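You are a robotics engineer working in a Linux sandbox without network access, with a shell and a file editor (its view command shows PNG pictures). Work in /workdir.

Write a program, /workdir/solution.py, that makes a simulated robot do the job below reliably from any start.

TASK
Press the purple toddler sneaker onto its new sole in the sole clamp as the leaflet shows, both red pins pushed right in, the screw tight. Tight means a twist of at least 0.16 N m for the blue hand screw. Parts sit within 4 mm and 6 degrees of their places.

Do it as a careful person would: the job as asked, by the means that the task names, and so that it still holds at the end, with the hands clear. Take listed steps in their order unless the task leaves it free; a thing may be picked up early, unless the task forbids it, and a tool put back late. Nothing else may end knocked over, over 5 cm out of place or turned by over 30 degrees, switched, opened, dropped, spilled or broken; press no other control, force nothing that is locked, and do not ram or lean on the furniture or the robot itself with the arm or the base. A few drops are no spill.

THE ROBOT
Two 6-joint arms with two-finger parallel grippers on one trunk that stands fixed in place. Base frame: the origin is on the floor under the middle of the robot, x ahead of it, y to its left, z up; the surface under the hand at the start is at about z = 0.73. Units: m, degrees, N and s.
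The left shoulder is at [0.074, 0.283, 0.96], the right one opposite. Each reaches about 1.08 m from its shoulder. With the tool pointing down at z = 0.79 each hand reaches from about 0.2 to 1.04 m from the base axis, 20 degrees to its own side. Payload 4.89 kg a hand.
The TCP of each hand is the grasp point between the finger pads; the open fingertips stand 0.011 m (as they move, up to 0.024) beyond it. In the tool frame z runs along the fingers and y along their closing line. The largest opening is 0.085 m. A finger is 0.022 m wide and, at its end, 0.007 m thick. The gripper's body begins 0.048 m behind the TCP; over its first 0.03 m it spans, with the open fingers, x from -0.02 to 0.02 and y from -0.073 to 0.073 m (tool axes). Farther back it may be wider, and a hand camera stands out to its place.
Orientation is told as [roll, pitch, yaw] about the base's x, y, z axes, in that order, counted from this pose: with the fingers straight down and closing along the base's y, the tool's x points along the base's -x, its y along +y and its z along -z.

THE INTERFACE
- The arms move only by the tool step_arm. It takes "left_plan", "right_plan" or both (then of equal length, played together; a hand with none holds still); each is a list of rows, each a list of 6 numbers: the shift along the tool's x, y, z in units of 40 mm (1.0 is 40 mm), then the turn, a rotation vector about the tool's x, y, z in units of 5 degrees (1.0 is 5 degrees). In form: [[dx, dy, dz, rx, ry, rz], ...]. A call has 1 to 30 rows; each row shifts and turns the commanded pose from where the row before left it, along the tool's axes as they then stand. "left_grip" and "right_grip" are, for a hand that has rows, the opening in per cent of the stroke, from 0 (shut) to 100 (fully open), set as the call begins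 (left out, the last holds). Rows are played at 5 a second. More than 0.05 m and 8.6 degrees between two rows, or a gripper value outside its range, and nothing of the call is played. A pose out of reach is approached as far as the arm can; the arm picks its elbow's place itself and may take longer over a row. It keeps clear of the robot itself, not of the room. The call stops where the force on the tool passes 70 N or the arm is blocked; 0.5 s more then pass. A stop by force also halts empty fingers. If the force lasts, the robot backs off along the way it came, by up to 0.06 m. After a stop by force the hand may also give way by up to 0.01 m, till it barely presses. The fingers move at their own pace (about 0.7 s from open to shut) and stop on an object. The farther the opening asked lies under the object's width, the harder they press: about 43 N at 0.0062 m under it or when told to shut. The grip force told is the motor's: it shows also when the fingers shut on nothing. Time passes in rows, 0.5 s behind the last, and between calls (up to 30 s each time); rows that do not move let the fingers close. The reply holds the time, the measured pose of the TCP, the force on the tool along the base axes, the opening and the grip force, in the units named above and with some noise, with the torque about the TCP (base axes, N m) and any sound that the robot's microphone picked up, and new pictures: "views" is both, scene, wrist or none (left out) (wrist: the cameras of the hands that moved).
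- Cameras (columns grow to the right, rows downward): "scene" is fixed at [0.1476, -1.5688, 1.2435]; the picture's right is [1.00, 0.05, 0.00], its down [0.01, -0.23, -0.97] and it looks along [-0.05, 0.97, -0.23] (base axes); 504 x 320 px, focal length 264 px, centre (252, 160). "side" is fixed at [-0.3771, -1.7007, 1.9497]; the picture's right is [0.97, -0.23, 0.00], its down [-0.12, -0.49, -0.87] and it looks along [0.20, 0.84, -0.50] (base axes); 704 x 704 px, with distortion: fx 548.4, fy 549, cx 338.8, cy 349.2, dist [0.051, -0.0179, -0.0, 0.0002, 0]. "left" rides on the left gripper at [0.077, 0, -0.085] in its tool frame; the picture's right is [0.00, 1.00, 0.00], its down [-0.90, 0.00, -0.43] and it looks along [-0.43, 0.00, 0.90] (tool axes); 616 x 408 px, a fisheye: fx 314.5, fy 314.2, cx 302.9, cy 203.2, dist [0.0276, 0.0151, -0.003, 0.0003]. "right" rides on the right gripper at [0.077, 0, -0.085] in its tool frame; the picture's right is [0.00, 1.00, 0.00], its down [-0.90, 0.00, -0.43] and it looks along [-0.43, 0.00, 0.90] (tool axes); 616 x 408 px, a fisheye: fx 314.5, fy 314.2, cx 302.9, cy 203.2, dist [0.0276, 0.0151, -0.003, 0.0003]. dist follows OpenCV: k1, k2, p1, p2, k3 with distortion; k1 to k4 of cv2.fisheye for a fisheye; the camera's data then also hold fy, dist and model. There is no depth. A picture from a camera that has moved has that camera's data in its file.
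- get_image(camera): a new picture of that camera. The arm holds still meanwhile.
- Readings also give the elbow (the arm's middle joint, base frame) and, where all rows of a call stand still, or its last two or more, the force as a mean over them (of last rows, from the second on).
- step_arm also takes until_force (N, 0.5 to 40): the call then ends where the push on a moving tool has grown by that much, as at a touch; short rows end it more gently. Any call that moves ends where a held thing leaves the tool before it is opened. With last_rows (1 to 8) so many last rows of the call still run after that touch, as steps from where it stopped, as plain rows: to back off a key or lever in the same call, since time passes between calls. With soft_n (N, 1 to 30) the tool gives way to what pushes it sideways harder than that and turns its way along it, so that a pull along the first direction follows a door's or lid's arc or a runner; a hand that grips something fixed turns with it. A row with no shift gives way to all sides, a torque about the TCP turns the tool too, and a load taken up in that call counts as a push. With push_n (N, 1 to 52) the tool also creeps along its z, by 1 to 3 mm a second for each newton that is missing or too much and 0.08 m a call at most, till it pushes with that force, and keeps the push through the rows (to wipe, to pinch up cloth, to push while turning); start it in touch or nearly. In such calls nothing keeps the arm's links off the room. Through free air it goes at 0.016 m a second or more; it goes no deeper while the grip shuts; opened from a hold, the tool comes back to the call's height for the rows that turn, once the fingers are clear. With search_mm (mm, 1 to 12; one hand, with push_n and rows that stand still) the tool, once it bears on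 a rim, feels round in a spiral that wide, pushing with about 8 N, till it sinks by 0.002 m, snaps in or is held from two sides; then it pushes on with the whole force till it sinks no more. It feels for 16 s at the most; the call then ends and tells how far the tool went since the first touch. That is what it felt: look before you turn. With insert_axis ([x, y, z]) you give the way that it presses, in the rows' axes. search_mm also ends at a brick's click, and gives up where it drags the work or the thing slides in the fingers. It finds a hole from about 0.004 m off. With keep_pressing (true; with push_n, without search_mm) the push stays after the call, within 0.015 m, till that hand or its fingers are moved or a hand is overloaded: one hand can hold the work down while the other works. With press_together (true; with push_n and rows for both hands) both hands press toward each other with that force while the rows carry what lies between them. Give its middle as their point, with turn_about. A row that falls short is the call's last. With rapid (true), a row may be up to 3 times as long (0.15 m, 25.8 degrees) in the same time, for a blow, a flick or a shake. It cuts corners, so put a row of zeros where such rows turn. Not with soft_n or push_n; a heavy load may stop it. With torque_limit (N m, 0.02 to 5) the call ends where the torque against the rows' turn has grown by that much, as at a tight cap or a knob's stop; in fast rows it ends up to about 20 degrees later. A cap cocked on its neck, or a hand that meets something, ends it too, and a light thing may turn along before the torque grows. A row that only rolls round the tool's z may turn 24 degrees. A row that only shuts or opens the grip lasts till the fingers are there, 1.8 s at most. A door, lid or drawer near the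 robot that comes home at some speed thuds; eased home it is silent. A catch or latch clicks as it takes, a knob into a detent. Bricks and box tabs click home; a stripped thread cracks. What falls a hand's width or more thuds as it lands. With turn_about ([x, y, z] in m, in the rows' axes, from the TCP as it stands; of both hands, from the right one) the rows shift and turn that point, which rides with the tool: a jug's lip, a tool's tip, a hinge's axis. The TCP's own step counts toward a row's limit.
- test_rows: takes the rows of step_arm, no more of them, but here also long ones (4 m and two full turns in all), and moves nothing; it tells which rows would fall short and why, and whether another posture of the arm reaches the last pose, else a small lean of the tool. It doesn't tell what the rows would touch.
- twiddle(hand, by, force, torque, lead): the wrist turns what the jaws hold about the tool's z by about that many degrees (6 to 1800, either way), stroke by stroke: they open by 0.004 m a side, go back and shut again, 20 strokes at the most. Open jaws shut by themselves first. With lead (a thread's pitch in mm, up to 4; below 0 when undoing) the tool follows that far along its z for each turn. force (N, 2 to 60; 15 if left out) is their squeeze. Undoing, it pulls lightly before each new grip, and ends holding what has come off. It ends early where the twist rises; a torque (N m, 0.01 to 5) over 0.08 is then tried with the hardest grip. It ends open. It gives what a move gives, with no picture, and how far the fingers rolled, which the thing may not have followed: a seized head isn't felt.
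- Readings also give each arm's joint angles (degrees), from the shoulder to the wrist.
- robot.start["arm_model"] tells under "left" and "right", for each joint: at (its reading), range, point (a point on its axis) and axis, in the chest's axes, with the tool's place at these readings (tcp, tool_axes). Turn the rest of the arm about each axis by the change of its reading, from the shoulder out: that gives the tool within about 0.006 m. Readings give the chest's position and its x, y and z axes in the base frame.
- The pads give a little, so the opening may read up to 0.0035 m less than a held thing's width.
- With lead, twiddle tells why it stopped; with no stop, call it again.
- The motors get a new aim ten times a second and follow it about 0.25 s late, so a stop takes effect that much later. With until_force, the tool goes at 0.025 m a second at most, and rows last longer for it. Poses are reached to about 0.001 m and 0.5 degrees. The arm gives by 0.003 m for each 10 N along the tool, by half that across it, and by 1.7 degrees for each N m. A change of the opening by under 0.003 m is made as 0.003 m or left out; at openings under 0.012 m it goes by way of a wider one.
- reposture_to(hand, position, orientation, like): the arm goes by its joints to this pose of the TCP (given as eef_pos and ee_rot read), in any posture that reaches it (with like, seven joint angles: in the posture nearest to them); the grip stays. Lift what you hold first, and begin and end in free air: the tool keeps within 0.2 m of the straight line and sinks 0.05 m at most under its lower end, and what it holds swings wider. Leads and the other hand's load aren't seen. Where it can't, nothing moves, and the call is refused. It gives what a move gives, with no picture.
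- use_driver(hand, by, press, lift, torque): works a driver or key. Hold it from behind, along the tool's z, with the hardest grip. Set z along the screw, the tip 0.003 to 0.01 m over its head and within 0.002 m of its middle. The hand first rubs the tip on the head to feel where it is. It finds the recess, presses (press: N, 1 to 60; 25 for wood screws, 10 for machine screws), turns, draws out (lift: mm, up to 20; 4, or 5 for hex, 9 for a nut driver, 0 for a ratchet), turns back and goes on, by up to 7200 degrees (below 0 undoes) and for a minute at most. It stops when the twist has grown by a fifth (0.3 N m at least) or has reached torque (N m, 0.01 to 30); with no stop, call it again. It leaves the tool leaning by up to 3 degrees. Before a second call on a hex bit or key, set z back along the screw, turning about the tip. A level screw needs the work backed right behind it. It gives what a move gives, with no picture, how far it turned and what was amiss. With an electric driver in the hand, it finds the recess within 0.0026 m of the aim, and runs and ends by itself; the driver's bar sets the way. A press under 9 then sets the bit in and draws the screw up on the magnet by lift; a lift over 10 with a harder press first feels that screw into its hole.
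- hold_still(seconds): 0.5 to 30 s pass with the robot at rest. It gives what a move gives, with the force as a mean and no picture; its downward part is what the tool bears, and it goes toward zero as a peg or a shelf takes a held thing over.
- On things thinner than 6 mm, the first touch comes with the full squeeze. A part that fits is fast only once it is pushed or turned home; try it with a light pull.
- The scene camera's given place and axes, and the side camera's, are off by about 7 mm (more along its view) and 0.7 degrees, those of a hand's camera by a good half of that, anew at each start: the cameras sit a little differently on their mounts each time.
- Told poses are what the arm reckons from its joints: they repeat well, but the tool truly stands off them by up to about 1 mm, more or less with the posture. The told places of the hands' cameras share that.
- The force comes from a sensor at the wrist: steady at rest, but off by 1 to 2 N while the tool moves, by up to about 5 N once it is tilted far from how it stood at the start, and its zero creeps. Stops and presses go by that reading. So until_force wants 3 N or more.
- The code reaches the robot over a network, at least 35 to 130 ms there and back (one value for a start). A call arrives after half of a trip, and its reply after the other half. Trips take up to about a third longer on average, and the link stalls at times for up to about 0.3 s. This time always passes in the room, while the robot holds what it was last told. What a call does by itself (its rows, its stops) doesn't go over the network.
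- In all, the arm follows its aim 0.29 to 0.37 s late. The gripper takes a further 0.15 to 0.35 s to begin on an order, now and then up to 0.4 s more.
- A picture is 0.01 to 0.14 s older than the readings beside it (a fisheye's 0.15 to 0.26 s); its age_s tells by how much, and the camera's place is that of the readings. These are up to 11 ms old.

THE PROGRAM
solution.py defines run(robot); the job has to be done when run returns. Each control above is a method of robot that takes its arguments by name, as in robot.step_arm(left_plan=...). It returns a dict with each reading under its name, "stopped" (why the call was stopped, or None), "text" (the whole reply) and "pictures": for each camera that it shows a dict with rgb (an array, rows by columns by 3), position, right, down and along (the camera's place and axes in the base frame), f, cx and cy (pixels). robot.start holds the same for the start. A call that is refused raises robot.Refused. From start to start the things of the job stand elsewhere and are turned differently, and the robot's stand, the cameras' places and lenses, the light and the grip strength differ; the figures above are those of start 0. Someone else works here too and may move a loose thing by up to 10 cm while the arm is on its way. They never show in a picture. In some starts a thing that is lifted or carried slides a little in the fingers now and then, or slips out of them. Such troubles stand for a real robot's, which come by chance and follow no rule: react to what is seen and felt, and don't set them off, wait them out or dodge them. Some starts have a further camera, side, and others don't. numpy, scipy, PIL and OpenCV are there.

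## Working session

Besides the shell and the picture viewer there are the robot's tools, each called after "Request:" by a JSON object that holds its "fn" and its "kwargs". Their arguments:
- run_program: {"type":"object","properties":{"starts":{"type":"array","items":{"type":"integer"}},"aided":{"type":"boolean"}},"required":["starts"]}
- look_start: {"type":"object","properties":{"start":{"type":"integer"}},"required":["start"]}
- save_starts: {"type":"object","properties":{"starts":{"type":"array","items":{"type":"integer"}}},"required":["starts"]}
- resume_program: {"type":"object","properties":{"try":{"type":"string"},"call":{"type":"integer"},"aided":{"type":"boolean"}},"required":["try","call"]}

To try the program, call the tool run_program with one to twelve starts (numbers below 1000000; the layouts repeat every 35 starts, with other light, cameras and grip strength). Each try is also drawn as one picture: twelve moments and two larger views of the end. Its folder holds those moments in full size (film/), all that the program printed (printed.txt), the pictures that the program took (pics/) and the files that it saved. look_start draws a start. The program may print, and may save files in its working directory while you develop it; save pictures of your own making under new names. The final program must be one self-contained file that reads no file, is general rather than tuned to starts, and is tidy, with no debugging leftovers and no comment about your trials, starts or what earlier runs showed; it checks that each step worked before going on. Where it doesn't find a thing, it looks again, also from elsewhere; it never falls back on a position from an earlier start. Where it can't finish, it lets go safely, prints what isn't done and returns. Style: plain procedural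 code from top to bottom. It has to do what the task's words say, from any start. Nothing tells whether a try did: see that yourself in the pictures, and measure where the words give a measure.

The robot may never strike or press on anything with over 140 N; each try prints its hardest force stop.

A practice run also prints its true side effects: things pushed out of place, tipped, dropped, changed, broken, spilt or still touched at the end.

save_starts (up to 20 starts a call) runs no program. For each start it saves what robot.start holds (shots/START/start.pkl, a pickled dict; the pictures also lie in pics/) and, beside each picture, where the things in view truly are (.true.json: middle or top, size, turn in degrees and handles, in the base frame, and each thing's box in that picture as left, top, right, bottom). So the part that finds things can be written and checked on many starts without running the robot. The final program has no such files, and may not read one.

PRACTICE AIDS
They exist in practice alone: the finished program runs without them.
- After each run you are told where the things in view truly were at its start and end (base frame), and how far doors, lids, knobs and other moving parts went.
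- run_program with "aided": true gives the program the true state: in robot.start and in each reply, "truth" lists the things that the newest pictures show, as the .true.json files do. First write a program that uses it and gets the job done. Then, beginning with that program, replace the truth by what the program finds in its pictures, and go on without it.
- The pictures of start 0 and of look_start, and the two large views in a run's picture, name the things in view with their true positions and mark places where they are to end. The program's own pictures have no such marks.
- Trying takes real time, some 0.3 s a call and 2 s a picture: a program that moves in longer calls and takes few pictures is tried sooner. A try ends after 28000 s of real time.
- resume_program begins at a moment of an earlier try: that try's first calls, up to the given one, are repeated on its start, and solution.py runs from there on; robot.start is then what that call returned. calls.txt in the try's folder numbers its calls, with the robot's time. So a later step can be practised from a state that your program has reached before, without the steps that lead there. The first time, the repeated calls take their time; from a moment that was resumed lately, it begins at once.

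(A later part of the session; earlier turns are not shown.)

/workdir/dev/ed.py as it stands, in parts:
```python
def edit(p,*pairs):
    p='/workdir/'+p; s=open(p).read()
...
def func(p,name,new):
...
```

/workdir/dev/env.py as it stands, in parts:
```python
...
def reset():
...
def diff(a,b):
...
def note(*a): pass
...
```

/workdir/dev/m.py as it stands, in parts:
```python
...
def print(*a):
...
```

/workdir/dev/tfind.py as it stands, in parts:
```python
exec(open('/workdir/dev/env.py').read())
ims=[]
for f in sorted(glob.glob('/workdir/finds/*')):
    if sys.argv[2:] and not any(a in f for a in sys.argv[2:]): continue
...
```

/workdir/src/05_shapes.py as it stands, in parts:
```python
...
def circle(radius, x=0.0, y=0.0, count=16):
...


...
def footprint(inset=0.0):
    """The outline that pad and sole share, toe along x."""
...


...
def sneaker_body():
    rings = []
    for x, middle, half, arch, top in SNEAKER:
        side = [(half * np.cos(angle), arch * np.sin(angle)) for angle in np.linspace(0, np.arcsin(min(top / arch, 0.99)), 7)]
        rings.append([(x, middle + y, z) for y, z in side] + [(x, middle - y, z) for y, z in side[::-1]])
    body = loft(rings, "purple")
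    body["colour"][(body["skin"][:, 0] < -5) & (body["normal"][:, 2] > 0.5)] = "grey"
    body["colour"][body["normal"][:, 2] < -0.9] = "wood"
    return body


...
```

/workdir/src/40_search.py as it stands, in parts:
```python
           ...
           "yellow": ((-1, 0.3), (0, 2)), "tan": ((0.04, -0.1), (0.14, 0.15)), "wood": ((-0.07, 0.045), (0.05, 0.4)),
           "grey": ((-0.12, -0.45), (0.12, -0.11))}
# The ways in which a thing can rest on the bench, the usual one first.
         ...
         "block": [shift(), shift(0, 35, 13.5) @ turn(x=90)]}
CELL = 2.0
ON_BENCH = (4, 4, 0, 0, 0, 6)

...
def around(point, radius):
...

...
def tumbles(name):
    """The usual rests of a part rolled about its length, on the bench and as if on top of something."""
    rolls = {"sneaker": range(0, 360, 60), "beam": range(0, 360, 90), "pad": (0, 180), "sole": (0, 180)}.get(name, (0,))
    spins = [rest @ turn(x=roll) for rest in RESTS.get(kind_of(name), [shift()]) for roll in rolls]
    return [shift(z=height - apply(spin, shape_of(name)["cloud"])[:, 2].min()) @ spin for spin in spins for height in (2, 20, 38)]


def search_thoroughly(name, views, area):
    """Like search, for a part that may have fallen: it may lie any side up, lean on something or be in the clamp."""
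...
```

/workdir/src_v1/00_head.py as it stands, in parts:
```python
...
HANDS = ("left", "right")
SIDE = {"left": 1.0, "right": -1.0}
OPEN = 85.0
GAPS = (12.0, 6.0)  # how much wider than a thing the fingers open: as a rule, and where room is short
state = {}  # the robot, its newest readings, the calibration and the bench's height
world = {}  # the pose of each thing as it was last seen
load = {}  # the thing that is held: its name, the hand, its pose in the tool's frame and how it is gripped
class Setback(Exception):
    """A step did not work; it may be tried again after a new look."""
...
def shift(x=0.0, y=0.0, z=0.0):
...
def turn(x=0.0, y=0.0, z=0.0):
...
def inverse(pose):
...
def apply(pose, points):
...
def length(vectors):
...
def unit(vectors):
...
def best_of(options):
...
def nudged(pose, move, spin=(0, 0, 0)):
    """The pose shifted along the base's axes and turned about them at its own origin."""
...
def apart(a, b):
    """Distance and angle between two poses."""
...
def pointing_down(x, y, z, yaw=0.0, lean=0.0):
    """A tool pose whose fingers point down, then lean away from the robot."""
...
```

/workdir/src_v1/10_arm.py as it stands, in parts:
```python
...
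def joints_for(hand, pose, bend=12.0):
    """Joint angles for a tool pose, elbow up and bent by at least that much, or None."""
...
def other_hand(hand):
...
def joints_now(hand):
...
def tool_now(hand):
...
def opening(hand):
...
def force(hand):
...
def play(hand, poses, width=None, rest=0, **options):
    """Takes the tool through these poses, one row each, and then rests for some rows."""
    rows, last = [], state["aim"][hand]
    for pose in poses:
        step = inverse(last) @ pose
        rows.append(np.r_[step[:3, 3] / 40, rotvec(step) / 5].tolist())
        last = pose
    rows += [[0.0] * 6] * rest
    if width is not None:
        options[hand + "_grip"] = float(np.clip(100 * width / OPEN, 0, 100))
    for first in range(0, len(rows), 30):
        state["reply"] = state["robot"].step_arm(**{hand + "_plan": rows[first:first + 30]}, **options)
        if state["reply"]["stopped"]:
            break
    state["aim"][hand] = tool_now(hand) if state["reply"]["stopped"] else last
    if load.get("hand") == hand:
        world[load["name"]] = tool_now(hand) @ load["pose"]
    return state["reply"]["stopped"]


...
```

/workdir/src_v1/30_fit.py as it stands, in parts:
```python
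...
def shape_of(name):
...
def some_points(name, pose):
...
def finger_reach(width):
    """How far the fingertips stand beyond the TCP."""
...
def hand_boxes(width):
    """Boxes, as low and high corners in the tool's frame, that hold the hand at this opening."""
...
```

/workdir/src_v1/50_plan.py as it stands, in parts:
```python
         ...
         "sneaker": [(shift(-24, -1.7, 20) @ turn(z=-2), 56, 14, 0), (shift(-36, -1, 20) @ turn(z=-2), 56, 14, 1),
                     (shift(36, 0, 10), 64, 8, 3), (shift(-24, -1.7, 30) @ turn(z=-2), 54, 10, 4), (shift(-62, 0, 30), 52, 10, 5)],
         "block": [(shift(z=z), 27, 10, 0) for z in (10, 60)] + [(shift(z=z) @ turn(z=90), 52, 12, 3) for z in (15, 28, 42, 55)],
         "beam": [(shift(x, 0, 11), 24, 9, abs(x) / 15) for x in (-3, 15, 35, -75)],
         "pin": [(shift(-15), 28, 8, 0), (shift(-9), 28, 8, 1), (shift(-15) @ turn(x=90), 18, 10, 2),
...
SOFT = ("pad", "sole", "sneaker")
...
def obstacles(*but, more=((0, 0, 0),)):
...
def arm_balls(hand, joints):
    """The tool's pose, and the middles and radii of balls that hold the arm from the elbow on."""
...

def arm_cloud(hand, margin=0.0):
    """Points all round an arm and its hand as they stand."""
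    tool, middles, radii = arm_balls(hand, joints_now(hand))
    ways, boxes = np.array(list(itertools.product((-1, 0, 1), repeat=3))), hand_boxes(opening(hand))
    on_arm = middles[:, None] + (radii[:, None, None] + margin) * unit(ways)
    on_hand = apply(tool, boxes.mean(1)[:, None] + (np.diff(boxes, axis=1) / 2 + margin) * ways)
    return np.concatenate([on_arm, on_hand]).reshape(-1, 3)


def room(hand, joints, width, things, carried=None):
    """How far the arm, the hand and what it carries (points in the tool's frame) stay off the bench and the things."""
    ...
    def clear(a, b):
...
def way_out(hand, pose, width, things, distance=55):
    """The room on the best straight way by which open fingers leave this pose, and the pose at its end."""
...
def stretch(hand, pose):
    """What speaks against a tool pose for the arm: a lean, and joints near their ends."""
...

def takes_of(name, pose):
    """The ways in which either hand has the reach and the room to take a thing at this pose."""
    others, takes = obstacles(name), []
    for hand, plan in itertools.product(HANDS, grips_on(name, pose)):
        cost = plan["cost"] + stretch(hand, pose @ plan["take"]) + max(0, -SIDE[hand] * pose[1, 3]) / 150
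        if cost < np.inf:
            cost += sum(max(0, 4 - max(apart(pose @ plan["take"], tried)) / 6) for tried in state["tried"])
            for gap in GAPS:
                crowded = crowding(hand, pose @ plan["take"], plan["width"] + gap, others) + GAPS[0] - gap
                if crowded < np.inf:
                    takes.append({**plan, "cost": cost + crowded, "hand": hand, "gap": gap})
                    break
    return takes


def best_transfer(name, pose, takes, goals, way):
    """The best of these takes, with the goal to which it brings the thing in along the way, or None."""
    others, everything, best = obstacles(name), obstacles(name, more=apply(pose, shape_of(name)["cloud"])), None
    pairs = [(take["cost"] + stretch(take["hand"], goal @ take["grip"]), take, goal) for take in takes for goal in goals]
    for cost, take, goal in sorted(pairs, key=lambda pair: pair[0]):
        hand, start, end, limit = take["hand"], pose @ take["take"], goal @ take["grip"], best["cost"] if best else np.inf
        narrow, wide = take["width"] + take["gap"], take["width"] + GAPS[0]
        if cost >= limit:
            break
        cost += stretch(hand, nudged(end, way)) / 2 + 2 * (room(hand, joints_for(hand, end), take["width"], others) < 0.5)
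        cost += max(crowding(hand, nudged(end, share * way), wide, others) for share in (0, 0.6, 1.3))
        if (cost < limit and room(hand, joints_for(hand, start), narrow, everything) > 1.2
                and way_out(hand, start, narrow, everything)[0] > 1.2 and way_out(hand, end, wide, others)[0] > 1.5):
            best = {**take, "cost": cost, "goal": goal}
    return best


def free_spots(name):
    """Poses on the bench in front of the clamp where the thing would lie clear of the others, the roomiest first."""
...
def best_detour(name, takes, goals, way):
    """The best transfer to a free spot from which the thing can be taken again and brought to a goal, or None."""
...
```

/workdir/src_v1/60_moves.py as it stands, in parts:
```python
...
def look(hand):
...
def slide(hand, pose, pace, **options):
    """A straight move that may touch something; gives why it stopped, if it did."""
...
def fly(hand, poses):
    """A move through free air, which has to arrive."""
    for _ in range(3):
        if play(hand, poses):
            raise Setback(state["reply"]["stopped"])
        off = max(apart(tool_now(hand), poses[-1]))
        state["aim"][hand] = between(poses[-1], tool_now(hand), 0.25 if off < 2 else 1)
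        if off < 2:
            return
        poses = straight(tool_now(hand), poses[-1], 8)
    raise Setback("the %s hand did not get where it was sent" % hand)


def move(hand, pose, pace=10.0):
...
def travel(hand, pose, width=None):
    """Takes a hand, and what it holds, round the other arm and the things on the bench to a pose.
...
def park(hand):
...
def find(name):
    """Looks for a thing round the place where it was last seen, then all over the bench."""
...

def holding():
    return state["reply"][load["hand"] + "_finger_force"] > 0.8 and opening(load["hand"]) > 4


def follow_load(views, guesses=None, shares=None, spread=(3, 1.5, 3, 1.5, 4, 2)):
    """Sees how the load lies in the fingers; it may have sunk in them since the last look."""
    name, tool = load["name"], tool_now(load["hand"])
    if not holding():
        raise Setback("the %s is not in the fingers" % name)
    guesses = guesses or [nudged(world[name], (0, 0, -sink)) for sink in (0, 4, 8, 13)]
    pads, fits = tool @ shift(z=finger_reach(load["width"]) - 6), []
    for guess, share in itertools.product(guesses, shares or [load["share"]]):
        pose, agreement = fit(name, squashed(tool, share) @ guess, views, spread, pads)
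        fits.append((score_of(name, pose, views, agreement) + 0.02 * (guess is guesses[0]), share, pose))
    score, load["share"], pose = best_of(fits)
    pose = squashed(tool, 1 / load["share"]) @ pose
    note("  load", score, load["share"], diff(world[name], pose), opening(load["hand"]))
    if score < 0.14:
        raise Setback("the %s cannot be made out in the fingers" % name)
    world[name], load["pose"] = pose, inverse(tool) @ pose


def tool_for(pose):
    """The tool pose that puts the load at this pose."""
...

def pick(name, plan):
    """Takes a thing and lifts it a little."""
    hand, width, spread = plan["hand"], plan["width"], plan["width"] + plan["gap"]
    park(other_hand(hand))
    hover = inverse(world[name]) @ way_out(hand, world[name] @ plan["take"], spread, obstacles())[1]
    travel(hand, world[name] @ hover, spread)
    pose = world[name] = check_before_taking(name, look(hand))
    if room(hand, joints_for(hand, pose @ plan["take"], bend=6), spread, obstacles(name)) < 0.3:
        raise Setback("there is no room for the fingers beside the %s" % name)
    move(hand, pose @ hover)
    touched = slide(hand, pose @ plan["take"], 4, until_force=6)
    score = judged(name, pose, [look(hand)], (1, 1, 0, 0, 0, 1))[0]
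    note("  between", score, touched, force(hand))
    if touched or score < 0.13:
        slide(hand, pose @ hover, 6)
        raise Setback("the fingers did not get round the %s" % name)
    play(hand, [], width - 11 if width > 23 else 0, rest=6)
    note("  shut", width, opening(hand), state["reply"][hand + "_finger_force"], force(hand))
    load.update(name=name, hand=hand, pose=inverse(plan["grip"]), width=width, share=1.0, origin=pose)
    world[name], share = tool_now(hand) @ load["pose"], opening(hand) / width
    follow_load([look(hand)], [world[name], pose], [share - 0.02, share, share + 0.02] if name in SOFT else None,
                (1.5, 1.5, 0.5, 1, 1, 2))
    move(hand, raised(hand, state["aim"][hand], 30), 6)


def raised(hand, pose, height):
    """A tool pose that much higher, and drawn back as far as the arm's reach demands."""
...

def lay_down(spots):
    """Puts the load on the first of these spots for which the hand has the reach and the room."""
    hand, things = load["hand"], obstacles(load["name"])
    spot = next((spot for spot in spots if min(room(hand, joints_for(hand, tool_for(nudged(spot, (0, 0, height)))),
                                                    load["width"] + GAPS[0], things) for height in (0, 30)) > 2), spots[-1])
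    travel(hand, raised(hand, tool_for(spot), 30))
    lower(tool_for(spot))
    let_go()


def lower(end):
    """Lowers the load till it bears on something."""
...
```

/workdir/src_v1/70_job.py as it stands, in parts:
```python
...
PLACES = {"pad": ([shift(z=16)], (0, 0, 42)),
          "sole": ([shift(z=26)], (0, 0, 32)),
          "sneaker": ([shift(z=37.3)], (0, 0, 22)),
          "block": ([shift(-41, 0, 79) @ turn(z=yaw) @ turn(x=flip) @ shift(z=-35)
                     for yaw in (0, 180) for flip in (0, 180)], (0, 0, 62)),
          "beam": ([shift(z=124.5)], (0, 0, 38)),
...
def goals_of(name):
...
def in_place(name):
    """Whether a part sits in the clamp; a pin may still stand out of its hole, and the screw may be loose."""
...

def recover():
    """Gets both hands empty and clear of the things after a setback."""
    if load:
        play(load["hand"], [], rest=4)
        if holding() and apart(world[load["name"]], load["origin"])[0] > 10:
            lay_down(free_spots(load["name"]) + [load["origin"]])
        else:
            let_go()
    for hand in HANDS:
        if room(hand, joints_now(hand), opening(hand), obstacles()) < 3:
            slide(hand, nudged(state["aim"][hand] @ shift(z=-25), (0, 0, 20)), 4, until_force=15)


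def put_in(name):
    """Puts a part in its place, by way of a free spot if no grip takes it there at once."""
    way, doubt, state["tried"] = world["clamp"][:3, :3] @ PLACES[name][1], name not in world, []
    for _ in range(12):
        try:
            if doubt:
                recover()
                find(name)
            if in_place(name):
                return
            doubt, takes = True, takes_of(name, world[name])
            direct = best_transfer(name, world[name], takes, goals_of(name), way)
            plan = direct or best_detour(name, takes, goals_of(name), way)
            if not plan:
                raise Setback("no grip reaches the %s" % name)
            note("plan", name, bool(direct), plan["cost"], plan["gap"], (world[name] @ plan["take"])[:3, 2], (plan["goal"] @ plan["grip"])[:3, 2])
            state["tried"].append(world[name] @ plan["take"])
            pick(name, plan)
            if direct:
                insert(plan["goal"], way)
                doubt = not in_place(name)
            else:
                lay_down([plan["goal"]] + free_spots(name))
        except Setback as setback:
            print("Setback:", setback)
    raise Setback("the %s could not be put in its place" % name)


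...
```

View /workdir/v/a.png

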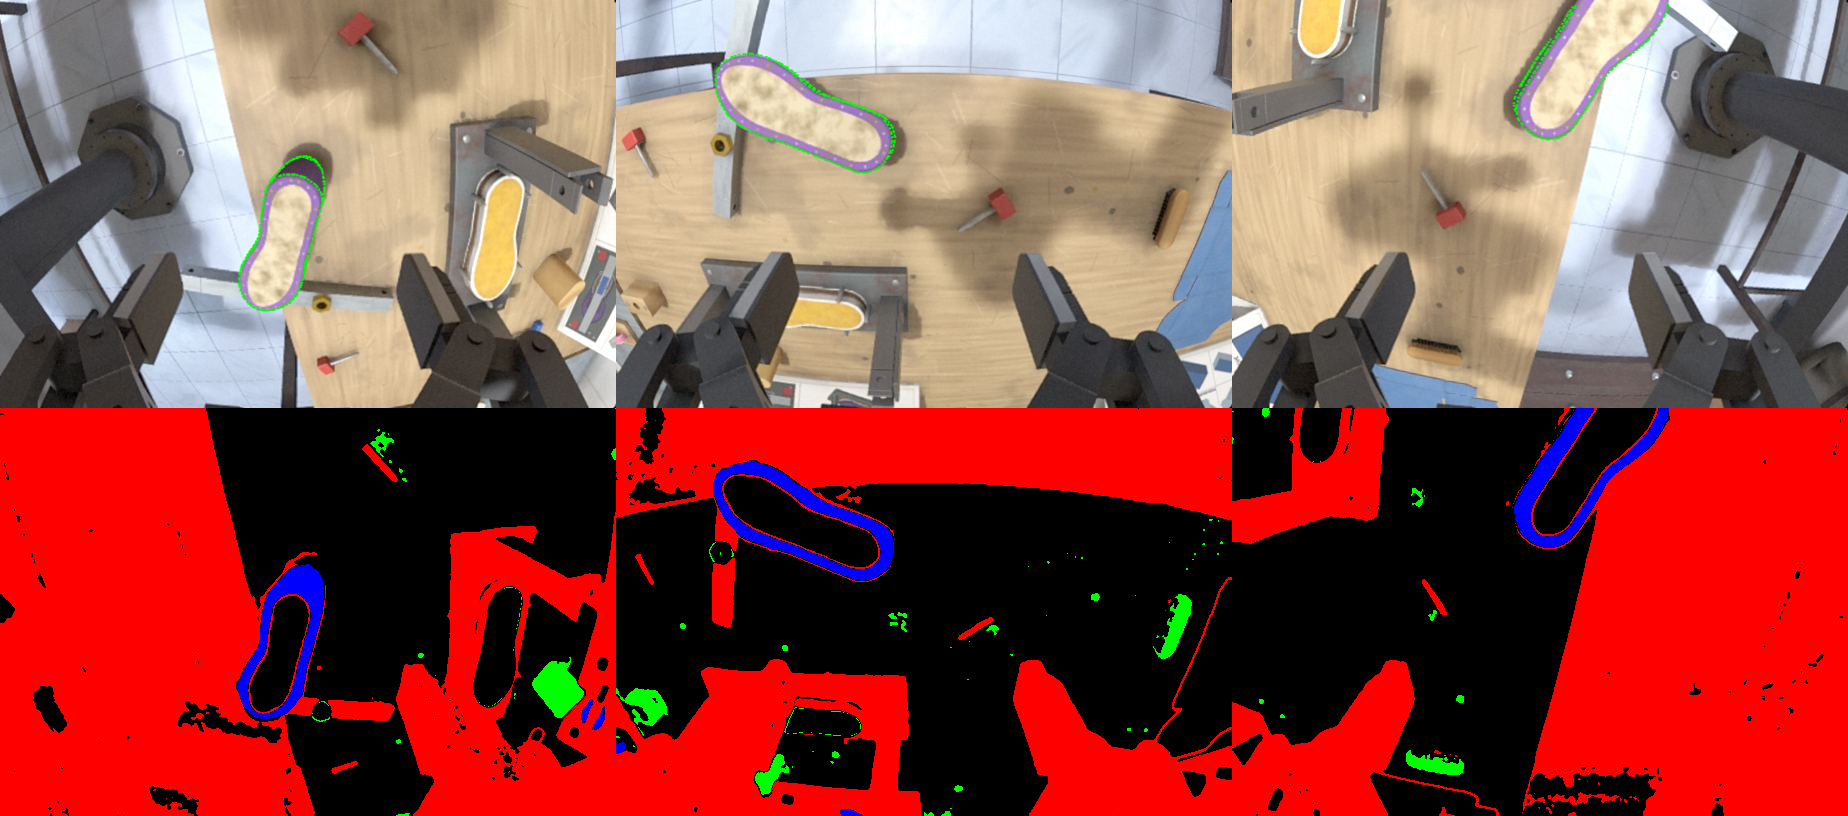

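```bash
cd /workdir && cat > /tmp/e.py <<'E'
exec(open('dev/ed.py').read())
edit('src/05_shapes.py',
('''    body["colour"][body["normal"][:, 2] < -0.9] = "wood"
''','''    body["colour"][(cKDTree(footprint()).query(body["skin"][:, :2])[0] > 7) & (body["normal"][:, 2] < -0.9)] = "pale"
'''))
edit('src/40_search.py',('''"grey": ((-0.12, -0.45), (0.12, -0.11))}''','''"grey": ((-0.12, -0.45), (0.12, -0.11)), "pale": ((-0.08, -0.16), (0.05, 0.15))}'''))
func('src/50_plan.py','arm_cloud','''def arm_cloud(hand, margin=0.0, joints=None, width=None):
    """Points all round an arm and its hand, by default as they stand."""
    tool, middles, radii = arm_balls(hand, joints_now(hand) if joints is None else joints)
    ways, boxes = np.array(list(itertools.product(np.linspace(-1, 1, 5), repeat=3))), hand_boxes(width or opening(hand))
    on_arm = middles[:, None] + (radii[:, None, None] + margin) * unit(ways[(ways % 1 == 0).all(1)])
    on_hand = apply(tool, boxes.mean(1)[:, None] + (np.diff(boxes, axis=1) / 2 + margin) * ways)
    return np.concatenate([*on_arm, *on_hand])
''')
open('src/50_plan.py','a').write('''
def meeting(name, first, second):
    """A pose in the air at which the second grip can take a thing over from the first, or None."""
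    left, right = (plan["grip"] for plan in sorted((first, second), key=lambda plan: plan["hand"]))
    up, side = -unit(left[:3, 2] + right[:3, 2]), unit(right[:3, 2] - left[:3, 2])
    frame = shift(*(left[:3, 3] + right[:3, 3]) / 2)
    frame[:3, :3] = np.c_[np.cross(side, up), side, up]
    others, cloud = obstacles(name), shape_of(name)["cloud"]
    for height, lean in itertools.product((130, 180, 230), (0, 25, 50)):
        pose = shift(*apply(world["clamp"], (0, -150, height))) @ turn(y=-lean) @ inverse(frame)
        joints = {plan["hand"]: joints_for(plan["hand"], pose @ plan["grip"]) for plan in (first, second)}
        if all(room(plan["hand"], joints[plan["hand"]], OPEN, others, apply(inverse(plan["grip"]), cloud)) > 20 for plan in (first, second)):
            for one, other in ((first, second), (second, first)):
                arm, width = arm_cloud(other["hand"], 8, joints[other["hand"]], other["width"]), one["width"] + GAPS[0]
                things = obstacles(name, more=np.concatenate([arm, apply(pose, cloud)]))
                if room(one["hand"], joints[one["hand"]], width, things) < 2 or way_out(one["hand"], pose @ one["grip"], width, things)[0] < 2:
                    return None
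            return pose
    return None


def best_handover(name, takes):
    """The best way to turn a thing right side up: one hand takes it, the other takes it over and lays it down."""
    firsts = [take for take in takes if can_take(name, world[name], take, obstacles())]
    for spot in free_spots(name)[:40:4] if firsts else []:
        seconds = [take for take in takes_of(name, spot) if np.allclose(take["take"], take["grip"])]
        pairs = [(first["cost"] + second["cost"], first, second) for first in firsts for second in seconds
                 if first["hand"] != second["hand"] and abs(first["grip"][:3, 2] @ second["grip"][:3, 2]) < 0.45
                 and length(first["grip"][:3, 3] - second["grip"][:3, 3]) > 50]
        for _, first, second in sorted(pairs, key=lambda pair: pair[0])[:3000:20]:
            pose = meeting(name, first, second)
            if pose is not None:
                return {**first, "goal": spot, "meeting": pose, "second": second}
    return None


def best_drag(name):
    """How to pull a thing clear of its neighbours under the fingertips: the hand, its pose on the thing and the way."""
    cloud, others, everything = apply(world[name], shape_of(name)["cloud"]), obstacles(name), obstacles()
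    ways = [np.r_[way, 0] for distance in (25, 50) for way in circle(distance)]
    ways = [way for way in ways if apply(inverse(world["clamp"]), cloud.mean(0) + way)[1] > -230]
    way = best_of((-sum(np.mean(share / (others.query(cloud + share * way)[0] + 3) ** 2) for share in (0.3, 0.6, 1)), way) for way in ways)[1]
    options = []
    for point, hand, yaw, lean in itertools.product(some_points(name, world[name]), HANDS, (-90, 0, 90), (0, 15, 30)):
        top = cloud[length(cloud[:, :2] - point[:2]) < 10, 2].max()
        pose = pointing_down(*point[:2], top, yaw, lean) @ shift(z=-finger_reach(0))
        cost = length(point[:2] - cloud[:, :2].mean(0)) / 8 + stretch(hand, pose) + stretch(hand, nudged(pose, way)) + repeating(pose)
        options.append((cost + max(0, -SIDE[hand] * point[1]) / 150, hand, pose))
    for cost, hand, pose in sorted(options, key=lambda option: option[0]):
        gaps = [room(hand, joints_for(hand, nudged(pose, share * way) @ shift(z=-back)), 0, things)
                for share in (0, 0.5, 1) for back, things in ((0, others), (35, everything))]
        if min(gaps) > 3:
            return hand, pose, way
    raise Setback("neither hand can get at the %s" % name)

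''')
edit('src/50_plan.py',
('''            cost += sum(max(0, 4 - max(apart(pose @ plan["take"], tried)) / 6) for tried in state["tried"])
''','''            cost += repeating(pose @ plan["take"])
'''),
('''def takes_of(''','''def repeating(pose):
    """What speaks against a tool pose for being much like those that were tried on this part before."""
    return sum(max(0, 4 - max(apart(pose, tried)) / 6) for tried in state["tried"])


def takes_of('''),
('''def best_transfer(''','''def can_take(name, pose, take, everything):
    """Whether the open fingers get round the thing without touching it."""
    hand, start, width = take["hand"], pose @ take["take"], take["width"] + take["gap"]
    return room(hand, joints_for(hand, start), width, everything) > 1.2 and way_out(hand, start, width, everything)[0] > 1.2


def best_transfer('''),
('''        hand, start, end, limit = take["hand"], pose @ take["take"], goal @ take["grip"], best["cost"] if best else np.inf
        narrow, wide = take["width"] + take["gap"], take["width"] + GAPS[0]
''','''        hand, end, wide, limit = take["hand"], goal @ take["grip"], take["width"] + GAPS[0], best["cost"] if best else np.inf
'''),
('''        if (cost < limit and room(hand, joints_for(hand, start), narrow, everything) > 1.2
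                and way_out(hand, start, narrow, everything)[0] > 1.2 and way_out(hand, end, wide, others)[0] > 1.5):
''','''        if cost < limit and can_take(name, pose, take, everything) and way_out(hand, end, wide, others)[0] > 1.5:
'''),
('''(shift(-62, 0, 30), 52, 10, 5)],''','''(shift(-62, 0, 30), 52, 10, 5),
                     *((shift(x, 0, height / 2) @ turn(x=90), height, 12, 4) for x, height in ((52, 38), (-44, 45)))],'''),
('''[(shift(x, 0, 11), 24, 9, abs(x) / 15) for x in (-3, 15, 35, -75)],''','''[*((shift(x, 0, 11) @ turn(x=roll), 24 - roll / 45, 9, abs(x) / 15 + roll / 30) for x in (-3, 15, 35, 60, -75) for roll in (0, 90)),
                  (shift(-41, 0, 28) @ turn(z=90), 22, 3.5, 8)],'''))
E
python /tmp/e.py; cat > dev/tplan.py <<'E'
exec(open('/workdir/dev/env.py').read())
for f in sorted(glob.glob('/workdir/finds/*.pkl')):
    if sys.argv[2:] and not any(a in f for a in sys.argv[2:]): continue
    name,vs,t,last,st=pickle.load(open(f,'rb'))
    if max(x['tilt'] for x in t)<int(sys.argv[1]): continue
    reset(); state.update(st); world.update(vs[0]['world'])
    if not os.path.exists(f+'.npy'):
        for v in vs: v['rgb']=cv2.imdecode(v['rgb'],1); v['smooth']=cv2.GaussianBlur(v['rgb'].astype(np.float32),(0,0),0.7)
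        s,P=search_thoroughly(name,vs,around(last,180)); np.save(f+'.npy',P); print('score',s)
    world[name]=np.load(f+'.npy'); t0=time.time(); way=world["clamp"][:3, :3] @ PLACES[name][1]
    takes=takes_of(name,world[name]); kind='direct'; plan=best_transfer(name,world[name],takes,goals_of(name),way)
    if not plan: kind='detour'; plan=best_detour(name,takes,goals_of(name),way)
    t1=time.time()
    if not plan: kind='handover'; plan=best_handover(name,takes)
    info=''
    if not plan:
        kind='drag'
        try: h,p,w=best_drag(name); info=(h,p[:3,3],p[:3,2],w)
        except Setback as e: kind='NONE'
    elif kind=='handover': info=[(p['hand'],round(p['cost'],1),p['grip'][:3,3].round(),(plan['meeting']@p['grip'])[:3,2:].T.round(1).tolist()) for p in (plan,plan['second'])]
    print(os.path.basename(f)[:-4],name,t[-1]['tilt'],len(takes),kind,'%.0f+%.0fs'%(t1-t0,time.time()-t1),str(info).replace('array','').replace('np.float64',''),flush=True)
E
sed -i "s#finds/\*'#finds/*.pkl'#" dev/tfind.py; python dev/tplan.py 30
```

```text
score 0.39157255794918105
020_start2_051 block 90 68 detour 13+0s 
score 0.38713996757973984
021_start11_056 sneaker 66 0 drag 3+0s ('right', ([797.66, -15.35, 817.99]), ([ 0., -0., -1.]), ([-9.57, 23.1 ,  0.  ]))
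score 0.6202816818198758
021_start14_034 sole 157 738 handover 6+10s [('right', (0.9), ([-16.,  -2., -10.]), [[0.2, 0.8, -0.5], [721.5, -32.8, 830.9]]), ('left', (4.8), ([44.,  1., 22.]), [[0.2, -0.8, -0.5], [698.3, -7.0, 888.9]])]
score 0.4520766733227975
021_start16_017 pad 34 0 drag 0+0s ('left', ([702.  ,  40.85, 788.42]), ([ 0., -0., -1.]), ([-46.19,  19.13,   0.  ]))
score 0.45680706818441524
021_start16_035 pad 32 0 drag 0+0s ('left', ([699.65,  42.21, 785.47]), ([ 0., -0., -1.]), ([-46.19,  19.13,   0.  ]))
score 0.466481352557286
021_start16_076 pad 32 0 drag 0+0s ('left', ([698.26,  40.58, 784.5 ]), ([ 0., -0., -1.]), ([-46.19,  19.13,   0.  ]))
score 0.6242969562743976
021_start16_132 sole 156 1327 handover 5+15s [('right', (0.4), ([-13.,  -2.,  -8.]), [[0.4, 0.8, -0.4], [731.9, -28.5, 838.5]]), ('left', (4.3), ([41.,  1., 21.]), [[0.4, -0.8, -0.4], [688.0, -14.6, 880.3]])]
score 0.5821965755938366
021_start24_046 sole 137 0 drag 0+0s ('left', ([782.07,  28.81, 796.09]), ([ 0., -0., -1.]), ([ -0., -50.,   0.]))
score 0.37260768555242596
021_start6_068 block 90 579 detour 12+0s 
score 0.6010119775725096
021_start6_074 block 90 539 detour 12+0s 
score 0.4659413660841023
021_start6_114 first pin 90 127 handover 17+3s [('right', (4.1), ([-9., 33.,  3.]), [[-0.0, 0.6, -0.8], [710.1, -45.0, 869.6]]), ('left', (5.0), ([ -9., -17.,  17.]), [[0.0, -0.6, -0.8], [710.1, 3.6, 851.8]])]
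score 0.5953568925137044
021_start8_017 pad 161 1067 handover 2+11s [('right', (3.2), ([44.,  1., -6.]), [[0.4, 0.8, -0.4], [689.3, -38.3, 879.1]]), ('left', (1.8), ([-16.,  -2.,  25.]), [[0.4, -0.8, -0.4], [731.5, -2.0, 839.7]])]
score 0.5351425681924609
021_start8_023 pad 161 1023 handover 3+10s [('right', (3.2), ([44.,  1., -6.]), [[0.4, 0.8, -0.4], [689.3, -38.3, 879.1]]), ('left', (1.8), ([-16.,  -2.,  25.]), [[0.4, -0.8, -0.4], [731.5, -2.0, 839.7]])]
score 0.5733550185382794
021_start8_049 pad 150 730 handover 2+10s [('right', (0.8), ([-13.,  -2.,  -8.]), [[0.4, 0.8, -0.4], [732.2, -27.0, 838.6]]), ('left', (4.3), ([41.,  1., 21.]), [[0.4, -0.8, -0.4], [688.6, -13.3, 880.2]])]
score 0.4416251667370461
022_start17_043 sneaker 170 1907 handover 5+23s [('right', (3.6), ([32.,  0.,  1.]), [[0.0, 0.8, -0.6], [707.6, -29.5, 830.6]]), ('left', (0.3), ([-24.,  -2.,  26.]), [[-0.0, -0.8, -0.6], [710.4, -8.8, 889.0]])]
score 0.44705743633286055
022_start6_098 screw 97 1299 direct 4+0s 
```

```bash
cd /workdir && cat > /tmp/e.py <<'E'
exec(open('dev/ed.py').read())
edit('src/50_plan.py',
('''    ways = [np.r_[way, 0] for distance in (25, 50) for way in circle(distance)]
    ways = [way for way in ways if apply(inverse(world["clamp"]), cloud.mean(0) + way)[1] > -230]
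    way = best_of((-sum(np.mean(share / (others.query(cloud + share * way)[0] + 3) ** 2) for share in (0.3, 0.6, 1)), way) for way in ways)[1]
    options = []
''','''    ways = []
    for way in (np.r_[way, 0] for distance in (30, 60, 100, 150) for way in circle(distance, count=24)):
        gaps = [others.query(cloud[::3] + share * way)[0] for share in np.linspace(0, 1, 7)]
        off = abs(apply(inverse(world["clamp"]), cloud.mean(0) + way)[:2] - (0, -80)) - (330, 110)
        scraping = max((gap < 4).mean() for gap in gaps) - (gaps[0] < 4).mean()
        ways.append((min(30, np.percentile(gaps[-1], 10)) - 400 * scraping - length(way) / 12 - np.maximum(0, off).sum() / 3, way))
    way, options = best_of(ways)[1], []
'''),
('''    firsts = [take for take in takes if can_take(name, world[name], take, obstacles())]
''','''    everything = obstacles()
    firsts = [take for take in takes if name in ROLLS and can_take(name, world[name], take, everything)]
'''))
edit('src/40_search.py',
('''    rolls = {"sneaker": range(0, 360, 60), "beam": range(0, 360, 90), "pad": (0, 180), "sole": (0, 180)}.get(name, (0,))
''',''),
('for roll in rolls]','for roll in range(0, 360, ROLLS.get(name, 360))]'),
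('CELL = 2.0\n','''# The steps by which the long parts roll over when they fall.
ROLLS = {"pad": 180, "sole": 180, "sneaker": 60, "beam": 90}
CELL = 2.0
'''))
edit('src/60_moves.py',
('''        if play(hand, poses):
''','''        if play(hand, poses, **({"until_force": 10} if load.get("hand") == hand else {})):
'''),
('''    """A move through free air, which has to arrive."""''','''    """A move through free air, which has to arrive. A load is carried gently, since it may have shifted."""'''),
('''    play(hand, [], width - 11 if width > 23 else 0, rest=6)
    note("  shut", width, opening(hand), state["reply"][hand + "_finger_force"], force(hand))
    load.update(name=name, hand=hand, pose=inverse(plan["grip"]), width=width, share=1.0, origin=pose)
    world[name], share = tool_now(hand) @ load["pose"], opening(hand) / width
    follow_load([look(hand)], [world[name], pose], [share - 0.02, share, share + 0.02] if name in SOFT else None,
                (1.5, 1.5, 0.5, 1, 1, 2))
''','''    shut(hand, width)
    take_up(name, plan)
'''),
('''def pick(''','''def shut(hand, width):
    """Shuts the fingers on something that wide."""
    play(hand, [], width - 11 if width > 23 else 0, rest=6)
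    note("  shut", width, opening(hand), state["reply"][hand + "_finger_force"], force(hand))


def take_up(name, plan):
    """Makes the thing that the fingers have shut on the load, and sees how it has lined up in them."""
    hand, pose, share = plan["hand"], world[name], opening(plan["hand"]) / plan["width"]
    load.update(name=name, hand=hand, pose=inverse(plan["grip"]), width=plan["width"], share=1.0, origin=load.get("origin", pose))
    world[name] = tool_now(hand) @ load["pose"]
    follow_load([look(hand)], [world[name], pose], [share - 0.02, share, share + 0.02] if name in SOFT else None,
                (1.5, 1.5, 0.5, 1, 1, 2))


def pick('''),
('''def holding():
    return state["reply"][load["hand"] + "_finger_force"] > 0.8 and opening(load["hand"]) > 4
''','''def holding(hand):
    return state["reply"][hand + "_finger_force"] > 0.8 and opening(hand) > 4
'''),
('if not holding():','if not holding(load["hand"]):'),
('''def lay_down(spots):''','''def hand_over(pose, plan):
    """Passes the load to the other hand, in the air."""
    name, giver, taker, width = load["name"], load["hand"], plan["hand"], plan["width"] + GAPS[0]
    travel(giver, tool_for(pose))
    away = way_out(taker, pose @ plan["grip"], width, obstacles(more=arm_cloud(giver, 5)))[1]
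    travel(taker, away, width)
    follow_load([look(hand) for hand in HANDS])
    move(giver, tool_for(pose), 3)
    if not slide(taker, pose @ plan["grip"], 4, until_force=4):
        shut(taker, plan["width"])
    if not holding(taker):
        draw_away(taker, name, plan["width"])
        raise Setback("the %s hand did not get hold of the %s" % (taker, name))
    width, load["hand"] = load["width"], taker
    load["pose"] = inverse(plan["grip"])
    draw_away(giver, name, width)
    take_up(name, plan)
    park(giver)


def drag(name):
    """Pulls a thing away from what it touches or leans on, under a light press of the shut fingers."""
    hand, pose, way = best_drag(name)
    state["tried"].append(pose)
    note("drag", name, hand, pose[:3, 3], way)
    park(other_hand(hand))
    travel(hand, pose @ shift(z=-35), 0)
    if slide(hand, pose @ shift(z=-5), 4, until_force=4) or slide(hand, pose @ shift(z=25), 1.2, until_force=4):
        slide(hand, nudged(state["aim"][hand], way), 3, push_n=5)
    note("  dragged", state["reply"]["stopped"], tool_now(hand)[:3, 3], force(hand))
    slide(hand, tool_now(hand) @ shift(z=-60), 6)


def lay_down(spots, height=30):'''),
('''min(room(hand, joints_for(hand, tool_for(nudged(spot, (0, 0, height)))),
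                                                    load["width"] + GAPS[0], things) for height in (0, 30)) > 2), spots[-1])
    travel(hand, raised(hand, tool_for(spot), 30))
''','''min(room(hand, joints_for(hand, tool_for(nudged(spot, (0, 0, z)))),
                                                    load["width"] + GAPS[0], things) for z in (0, height)) > 2), spots[-1])
    travel(hand, raised(hand, tool_for(spot), height))
'''))
func('src/60_moves.py','let_go','''def draw_away(hand, name, width):
    """Opens the fingers round a thing that wide and draws them away from it."""
    width += GAPS[int(room(hand, joints_now(hand), width + GAPS[0], obstacles(name)) < 1)]
    play(hand, [], width, rest=5)
    away = way_out(hand, state["aim"][hand], width, obstacles(more=arm_cloud(other_hand(hand))))[1]
    move(hand, state["aim"][hand] @ shift(z=-30) if away is None else away, 8)


def let_go():
    hand, name, width = load["hand"], load["name"], load["width"]
    load.clear()
    draw_away(hand, name, width)
''')
edit('src/10_arm.py',('''tool_now(hand) if state["reply"]["stopped"] else last''','''tool_now(hand) if state["reply"]["stopped"] or "push_n" in options else last'''))
func('src/70_job.py','recover','''def recover():
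    """Gets both hands empty and clear of the things after a setback. The load may hang anyhow by then."""
    if load:
        hand, name = load["hand"], load["name"]
        play(hand, [], rest=4)
        if holding(hand) and not in_place(name) and apart(world[name], load["origin"])[0] > 10:
            try:
                park(other_hand(hand))
                slide(hand, raised(hand, tool_now(hand), 100), 8, until_force=15)
                lay_down(free_spots(name) + [load["origin"]], 130)
            except Setback:
                if load and holding(hand):
                    lower(nudged(tool_now(hand), (0, 0, state["bench"] + 30 - tool_now(hand)[2, 3])))
    if load:
        let_go()
    for hand in HANDS:
        if room(hand, joints_now(hand), opening(hand), obstacles()) < 3:
            slide(hand, nudged(state["aim"][hand] @ shift(z=-25), (0, 0, 20)), 4, until_force=15)
''')
edit('src/70_job.py',
('''            plan = direct or best_detour(name, takes, goals_of(name), way)
            if not plan:
                raise Setback("no grip reaches the %s" % name)
''','''            plan = direct or best_detour(name, takes, goals_of(name), way) or best_handover(name, takes)
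            if not plan:
                drag(name)
                continue
'''),
('''            if direct:
                insert''','''            if "meeting" in plan:
                hand_over(plan["meeting"], plan["second"])
            if direct:
                insert'''))
E
python /tmp/e.py; cat > dev/flip.py <<'E'
# drags every part, and turns the long ones over, before they are put in
_put_in=put_in; _free=free_spots
def put_in(name):
    global free_spots
    state['tried']=[]; r=np.random.default_rng(int(abs(world[name][0,3])*1000))
    try:
        drag(name); find(name)
        if name in ROLLS:
            roll=180 if name in('pad','sole') else r.choice([90,180,270]); R=turn(x=roll); R=shift(z=-apply(R,shape_of(name)['cloud'])[:,2].min())@R
            free_spots=lambda n:[s@R for s in _free(n)]
            plan=best_handover(name,takes_of(name,world[name])); note('FLIP',name,roll,bool(plan))
            if plan: pick(name,plan); hand_over(plan['meeting'],plan['second']); lay_down([plan['goal']])
    except Setback as e: print('Setback (test):',e)
    free_spots=_free
    try: recover(); find(name)
    except Setback as e: print('Setback (test):',e)
    _put_in(name)
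E
cat dev/flip.py dev/m.py > dev/mf.py; sh build.sh mf; python -c "import solution"
```

```text
(no output)
```

Request:
{"fn": "run_program", "kwargs": {"starts": [20,21], "aided": true}}

```text
start 20: the program ran to its end; ended at 2860 s after 865 calls; force stops 0; side effects: none; picture: runs/024_start20/film.png
truly, at the start (base frame, m): shaped foam pad middle [0.911, 0.361, 0.735], turned -108.0 degrees; small white sole middle [0.909, 0.165, 0.735], turned -10.0 degrees; purple toddler sneaker middle [0.768, -0.232, 0.758], turned -1.0 degrees; wooden pressing block middle [0.927, -0.207, 0.765], turned 107.0 degrees; cross beam middle [0.68, 0.057, 0.745], turned 97.0 degrees; red lock pin middle [0.77, 0.038, 0.739], turned -26.0 degrees; red lock pin middle [0.783, -0.123, 0.739], turned -158.0 degrees; blue hand screw middle [1.035, -0.337, 0.742], turned -91.0 degrees; small polishing brush middle [0.74, 0.465, 0.741], turned 0.0 degrees
truly, at the end (base frame, m): shaped foam pad middle [0.86, -0.019, 0.751], turned -91.0 degrees; small white sole middle [0.861, -0.019, 0.761], turned -90.0 degrees; purple toddler sneaker middle [0.863, -0.02, 0.794], turned -90.0 degrees; wooden pressing block middle [0.859, 0.02, 0.809], turned 90.0 degrees; cross beam middle [0.86, -0.02, 0.869], turned -90.0 degrees; red lock pin middle [0.855, 0.1, 0.865], turned -90.0 degrees; red lock pin middle [0.855, -0.14, 0.865], turned -90.0 degrees; blue hand screw middle [0.86, 0.021, 0.881], turned 97.0 degrees; small polishing brush middle [0.74, 0.465, 0.741], turned 0.0 degrees; blue kit box right front ear middle [0.702, 0.581, 0.731], turned to -0.0 degrees (shut 90.0, open 0.0); blue kit box inner wall middle [0.653, 0.7, 0.731],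 turned to 0.0 degrees (shut 90.0, open 0.0); blue kit box wall top middle [0.678, 0.7, 0.731], turned to -0.0 degrees (shut 90.0, open 0.0); blue kit box front wall middle [0.704, 0.7, 0.731], turned to -0.0 degrees (shut 90.0, open 0.0); blue kit box right side middle [0.793, 0.581, 0.731], turned to 0.0 degrees (shut 90.0, open 0.0)
truly, parts that move: blue kit box right front ear turns from 90 (shut) to 0 (open) degrees: -0 at the start, -0 to -0 on the way, -0 at the end; blue kit box inner wall turns from 90 (shut) to 0 (open) degrees: 0 at the start, 0 to 0 on the way, 0 at the end; blue kit box wall top turns from 90 (shut) to 0 (open) degrees: -0 at the start, -0 to -0 on the way, -0 at the end; blue kit box front wall turns from 90 (shut) to 0 (open) degrees: -0 at the start, -0 to -0 on the way, -0 at the end; blue kit box right side turns from 90 (shut) to 0 (open) degrees: 0 at the start, 0 to 0 on the way, 0 at the end; blue kit box right back ear turns from 90 (shut) to 0 (open) degrees: 0 at the start, 0 to 0 on the way, 0 at the end; blue kit box right lid wing turns from 90 (shut) to 0 (open) degrees: 0 at the start, 0 to 0 on the way, 0 at the end; blue kit box back wall turns from 90 (shut) to 0 (open) degrees: -0 at the start, -0 to -0 on the way, -0 at the end
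Done: the sneaker is pressed onto its sole, both pins are in and the screw is tight.

start 21: the program ran to its end; ended at 2255 s after 724 calls; force stops 0; side effects: none; picture: runs/024_start21/film.png
truly, at the start (base frame, m): shaped foam pad middle [0.782, 0.433, 0.735], turned -173.0 degrees; small white sole middle [0.819, 0.296, 0.735], turned 6.0 degrees; purple toddler sneaker middle [0.759, -0.089, 0.758], turned 84.0 degrees; wooden pressing block middle [0.964, -0.158, 0.765], turned -40.0 degrees; cross beam middle [0.673, 0.039, 0.745], turned 87.0 degrees; red lock pin middle [0.638, 0.294, 0.739], turned 79.0 degrees; red lock pin middle [0.662, -0.146, 0.739], turned 168.0 degrees; blue hand screw middle [0.83, -0.242, 0.742], turned -120.0 degrees
truly, at the end (base frame, m): shaped foam pad middle [0.86, 0.081, 0.751], turned -91.0 degrees; small white sole middle [0.86, 0.08, 0.761], turned -90.0 degrees; purple toddler sneaker middle [0.861, 0.081, 0.794], turned -91.0 degrees; wooden pressing block middle [0.859, 0.121, 0.809], turned 90.0 degrees; cross beam middle [0.86, 0.08, 0.869], turned -90.0 degrees; red lock pin middle [0.856, 0.2, 0.865], turned -90.0 degrees; red lock pin middle [0.855, -0.04, 0.865], turned -90.0 degrees; blue hand screw middle [0.86, 0.121, 0.881], turned -174.0 degrees; small polishing brush middle [0.74, 0.565, 0.741], turned 0.0 degrees; blue kit box right front ear middle [0.702, 0.681, 0.731], turned to -0.0 degrees (shut 90.0, open 0.0); blue kit box right side middle [0.793, 0.681, 0.731], turned to 0.0 degrees (shut 90.0, open 0.0)
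truly, parts that move: blue kit box right front ear turns from 90 (shut) to 0 (open) degrees: -0 at the start, -0 to -0 on the way, -0 at the end; blue kit box right side turns from 90 (shut) to 0 (open) degrees: 0 at the start, 0 to 0 on the way, 0 at the end; blue kit box right back ear turns from 90 (shut) to 0 (open) degrees: 0 at the start, 0 to 0 on the way, 0 at the end; blue kit box right lid wing turns from 90 (shut) to 0 (open) degrees: 0 at the start, 0 to 0 on the way, 0 at the end; blue kit box front wall turns from 90 (shut) to 0 (open) degrees: -0 at the start, -0 to -0 on the way, -0 at the end; blue kit box wall top turns from 90 (shut) to 0 (open) degrees: -0 at the start, -0 to -0 on the way, -0 at the end; blue kit box back wall turns from 90 (shut) to 0 (open) degrees: -0 at the start, -0 to -0 on the way, -0 at the end; blue kit box inner wall turns from 90 (shut) to 0 (open) degrees: 0 at the start, 0 to 0 on the way, 0 at the end
Done: the sneaker is pressed onto its sole, both pins are in and the screw is tight.
```

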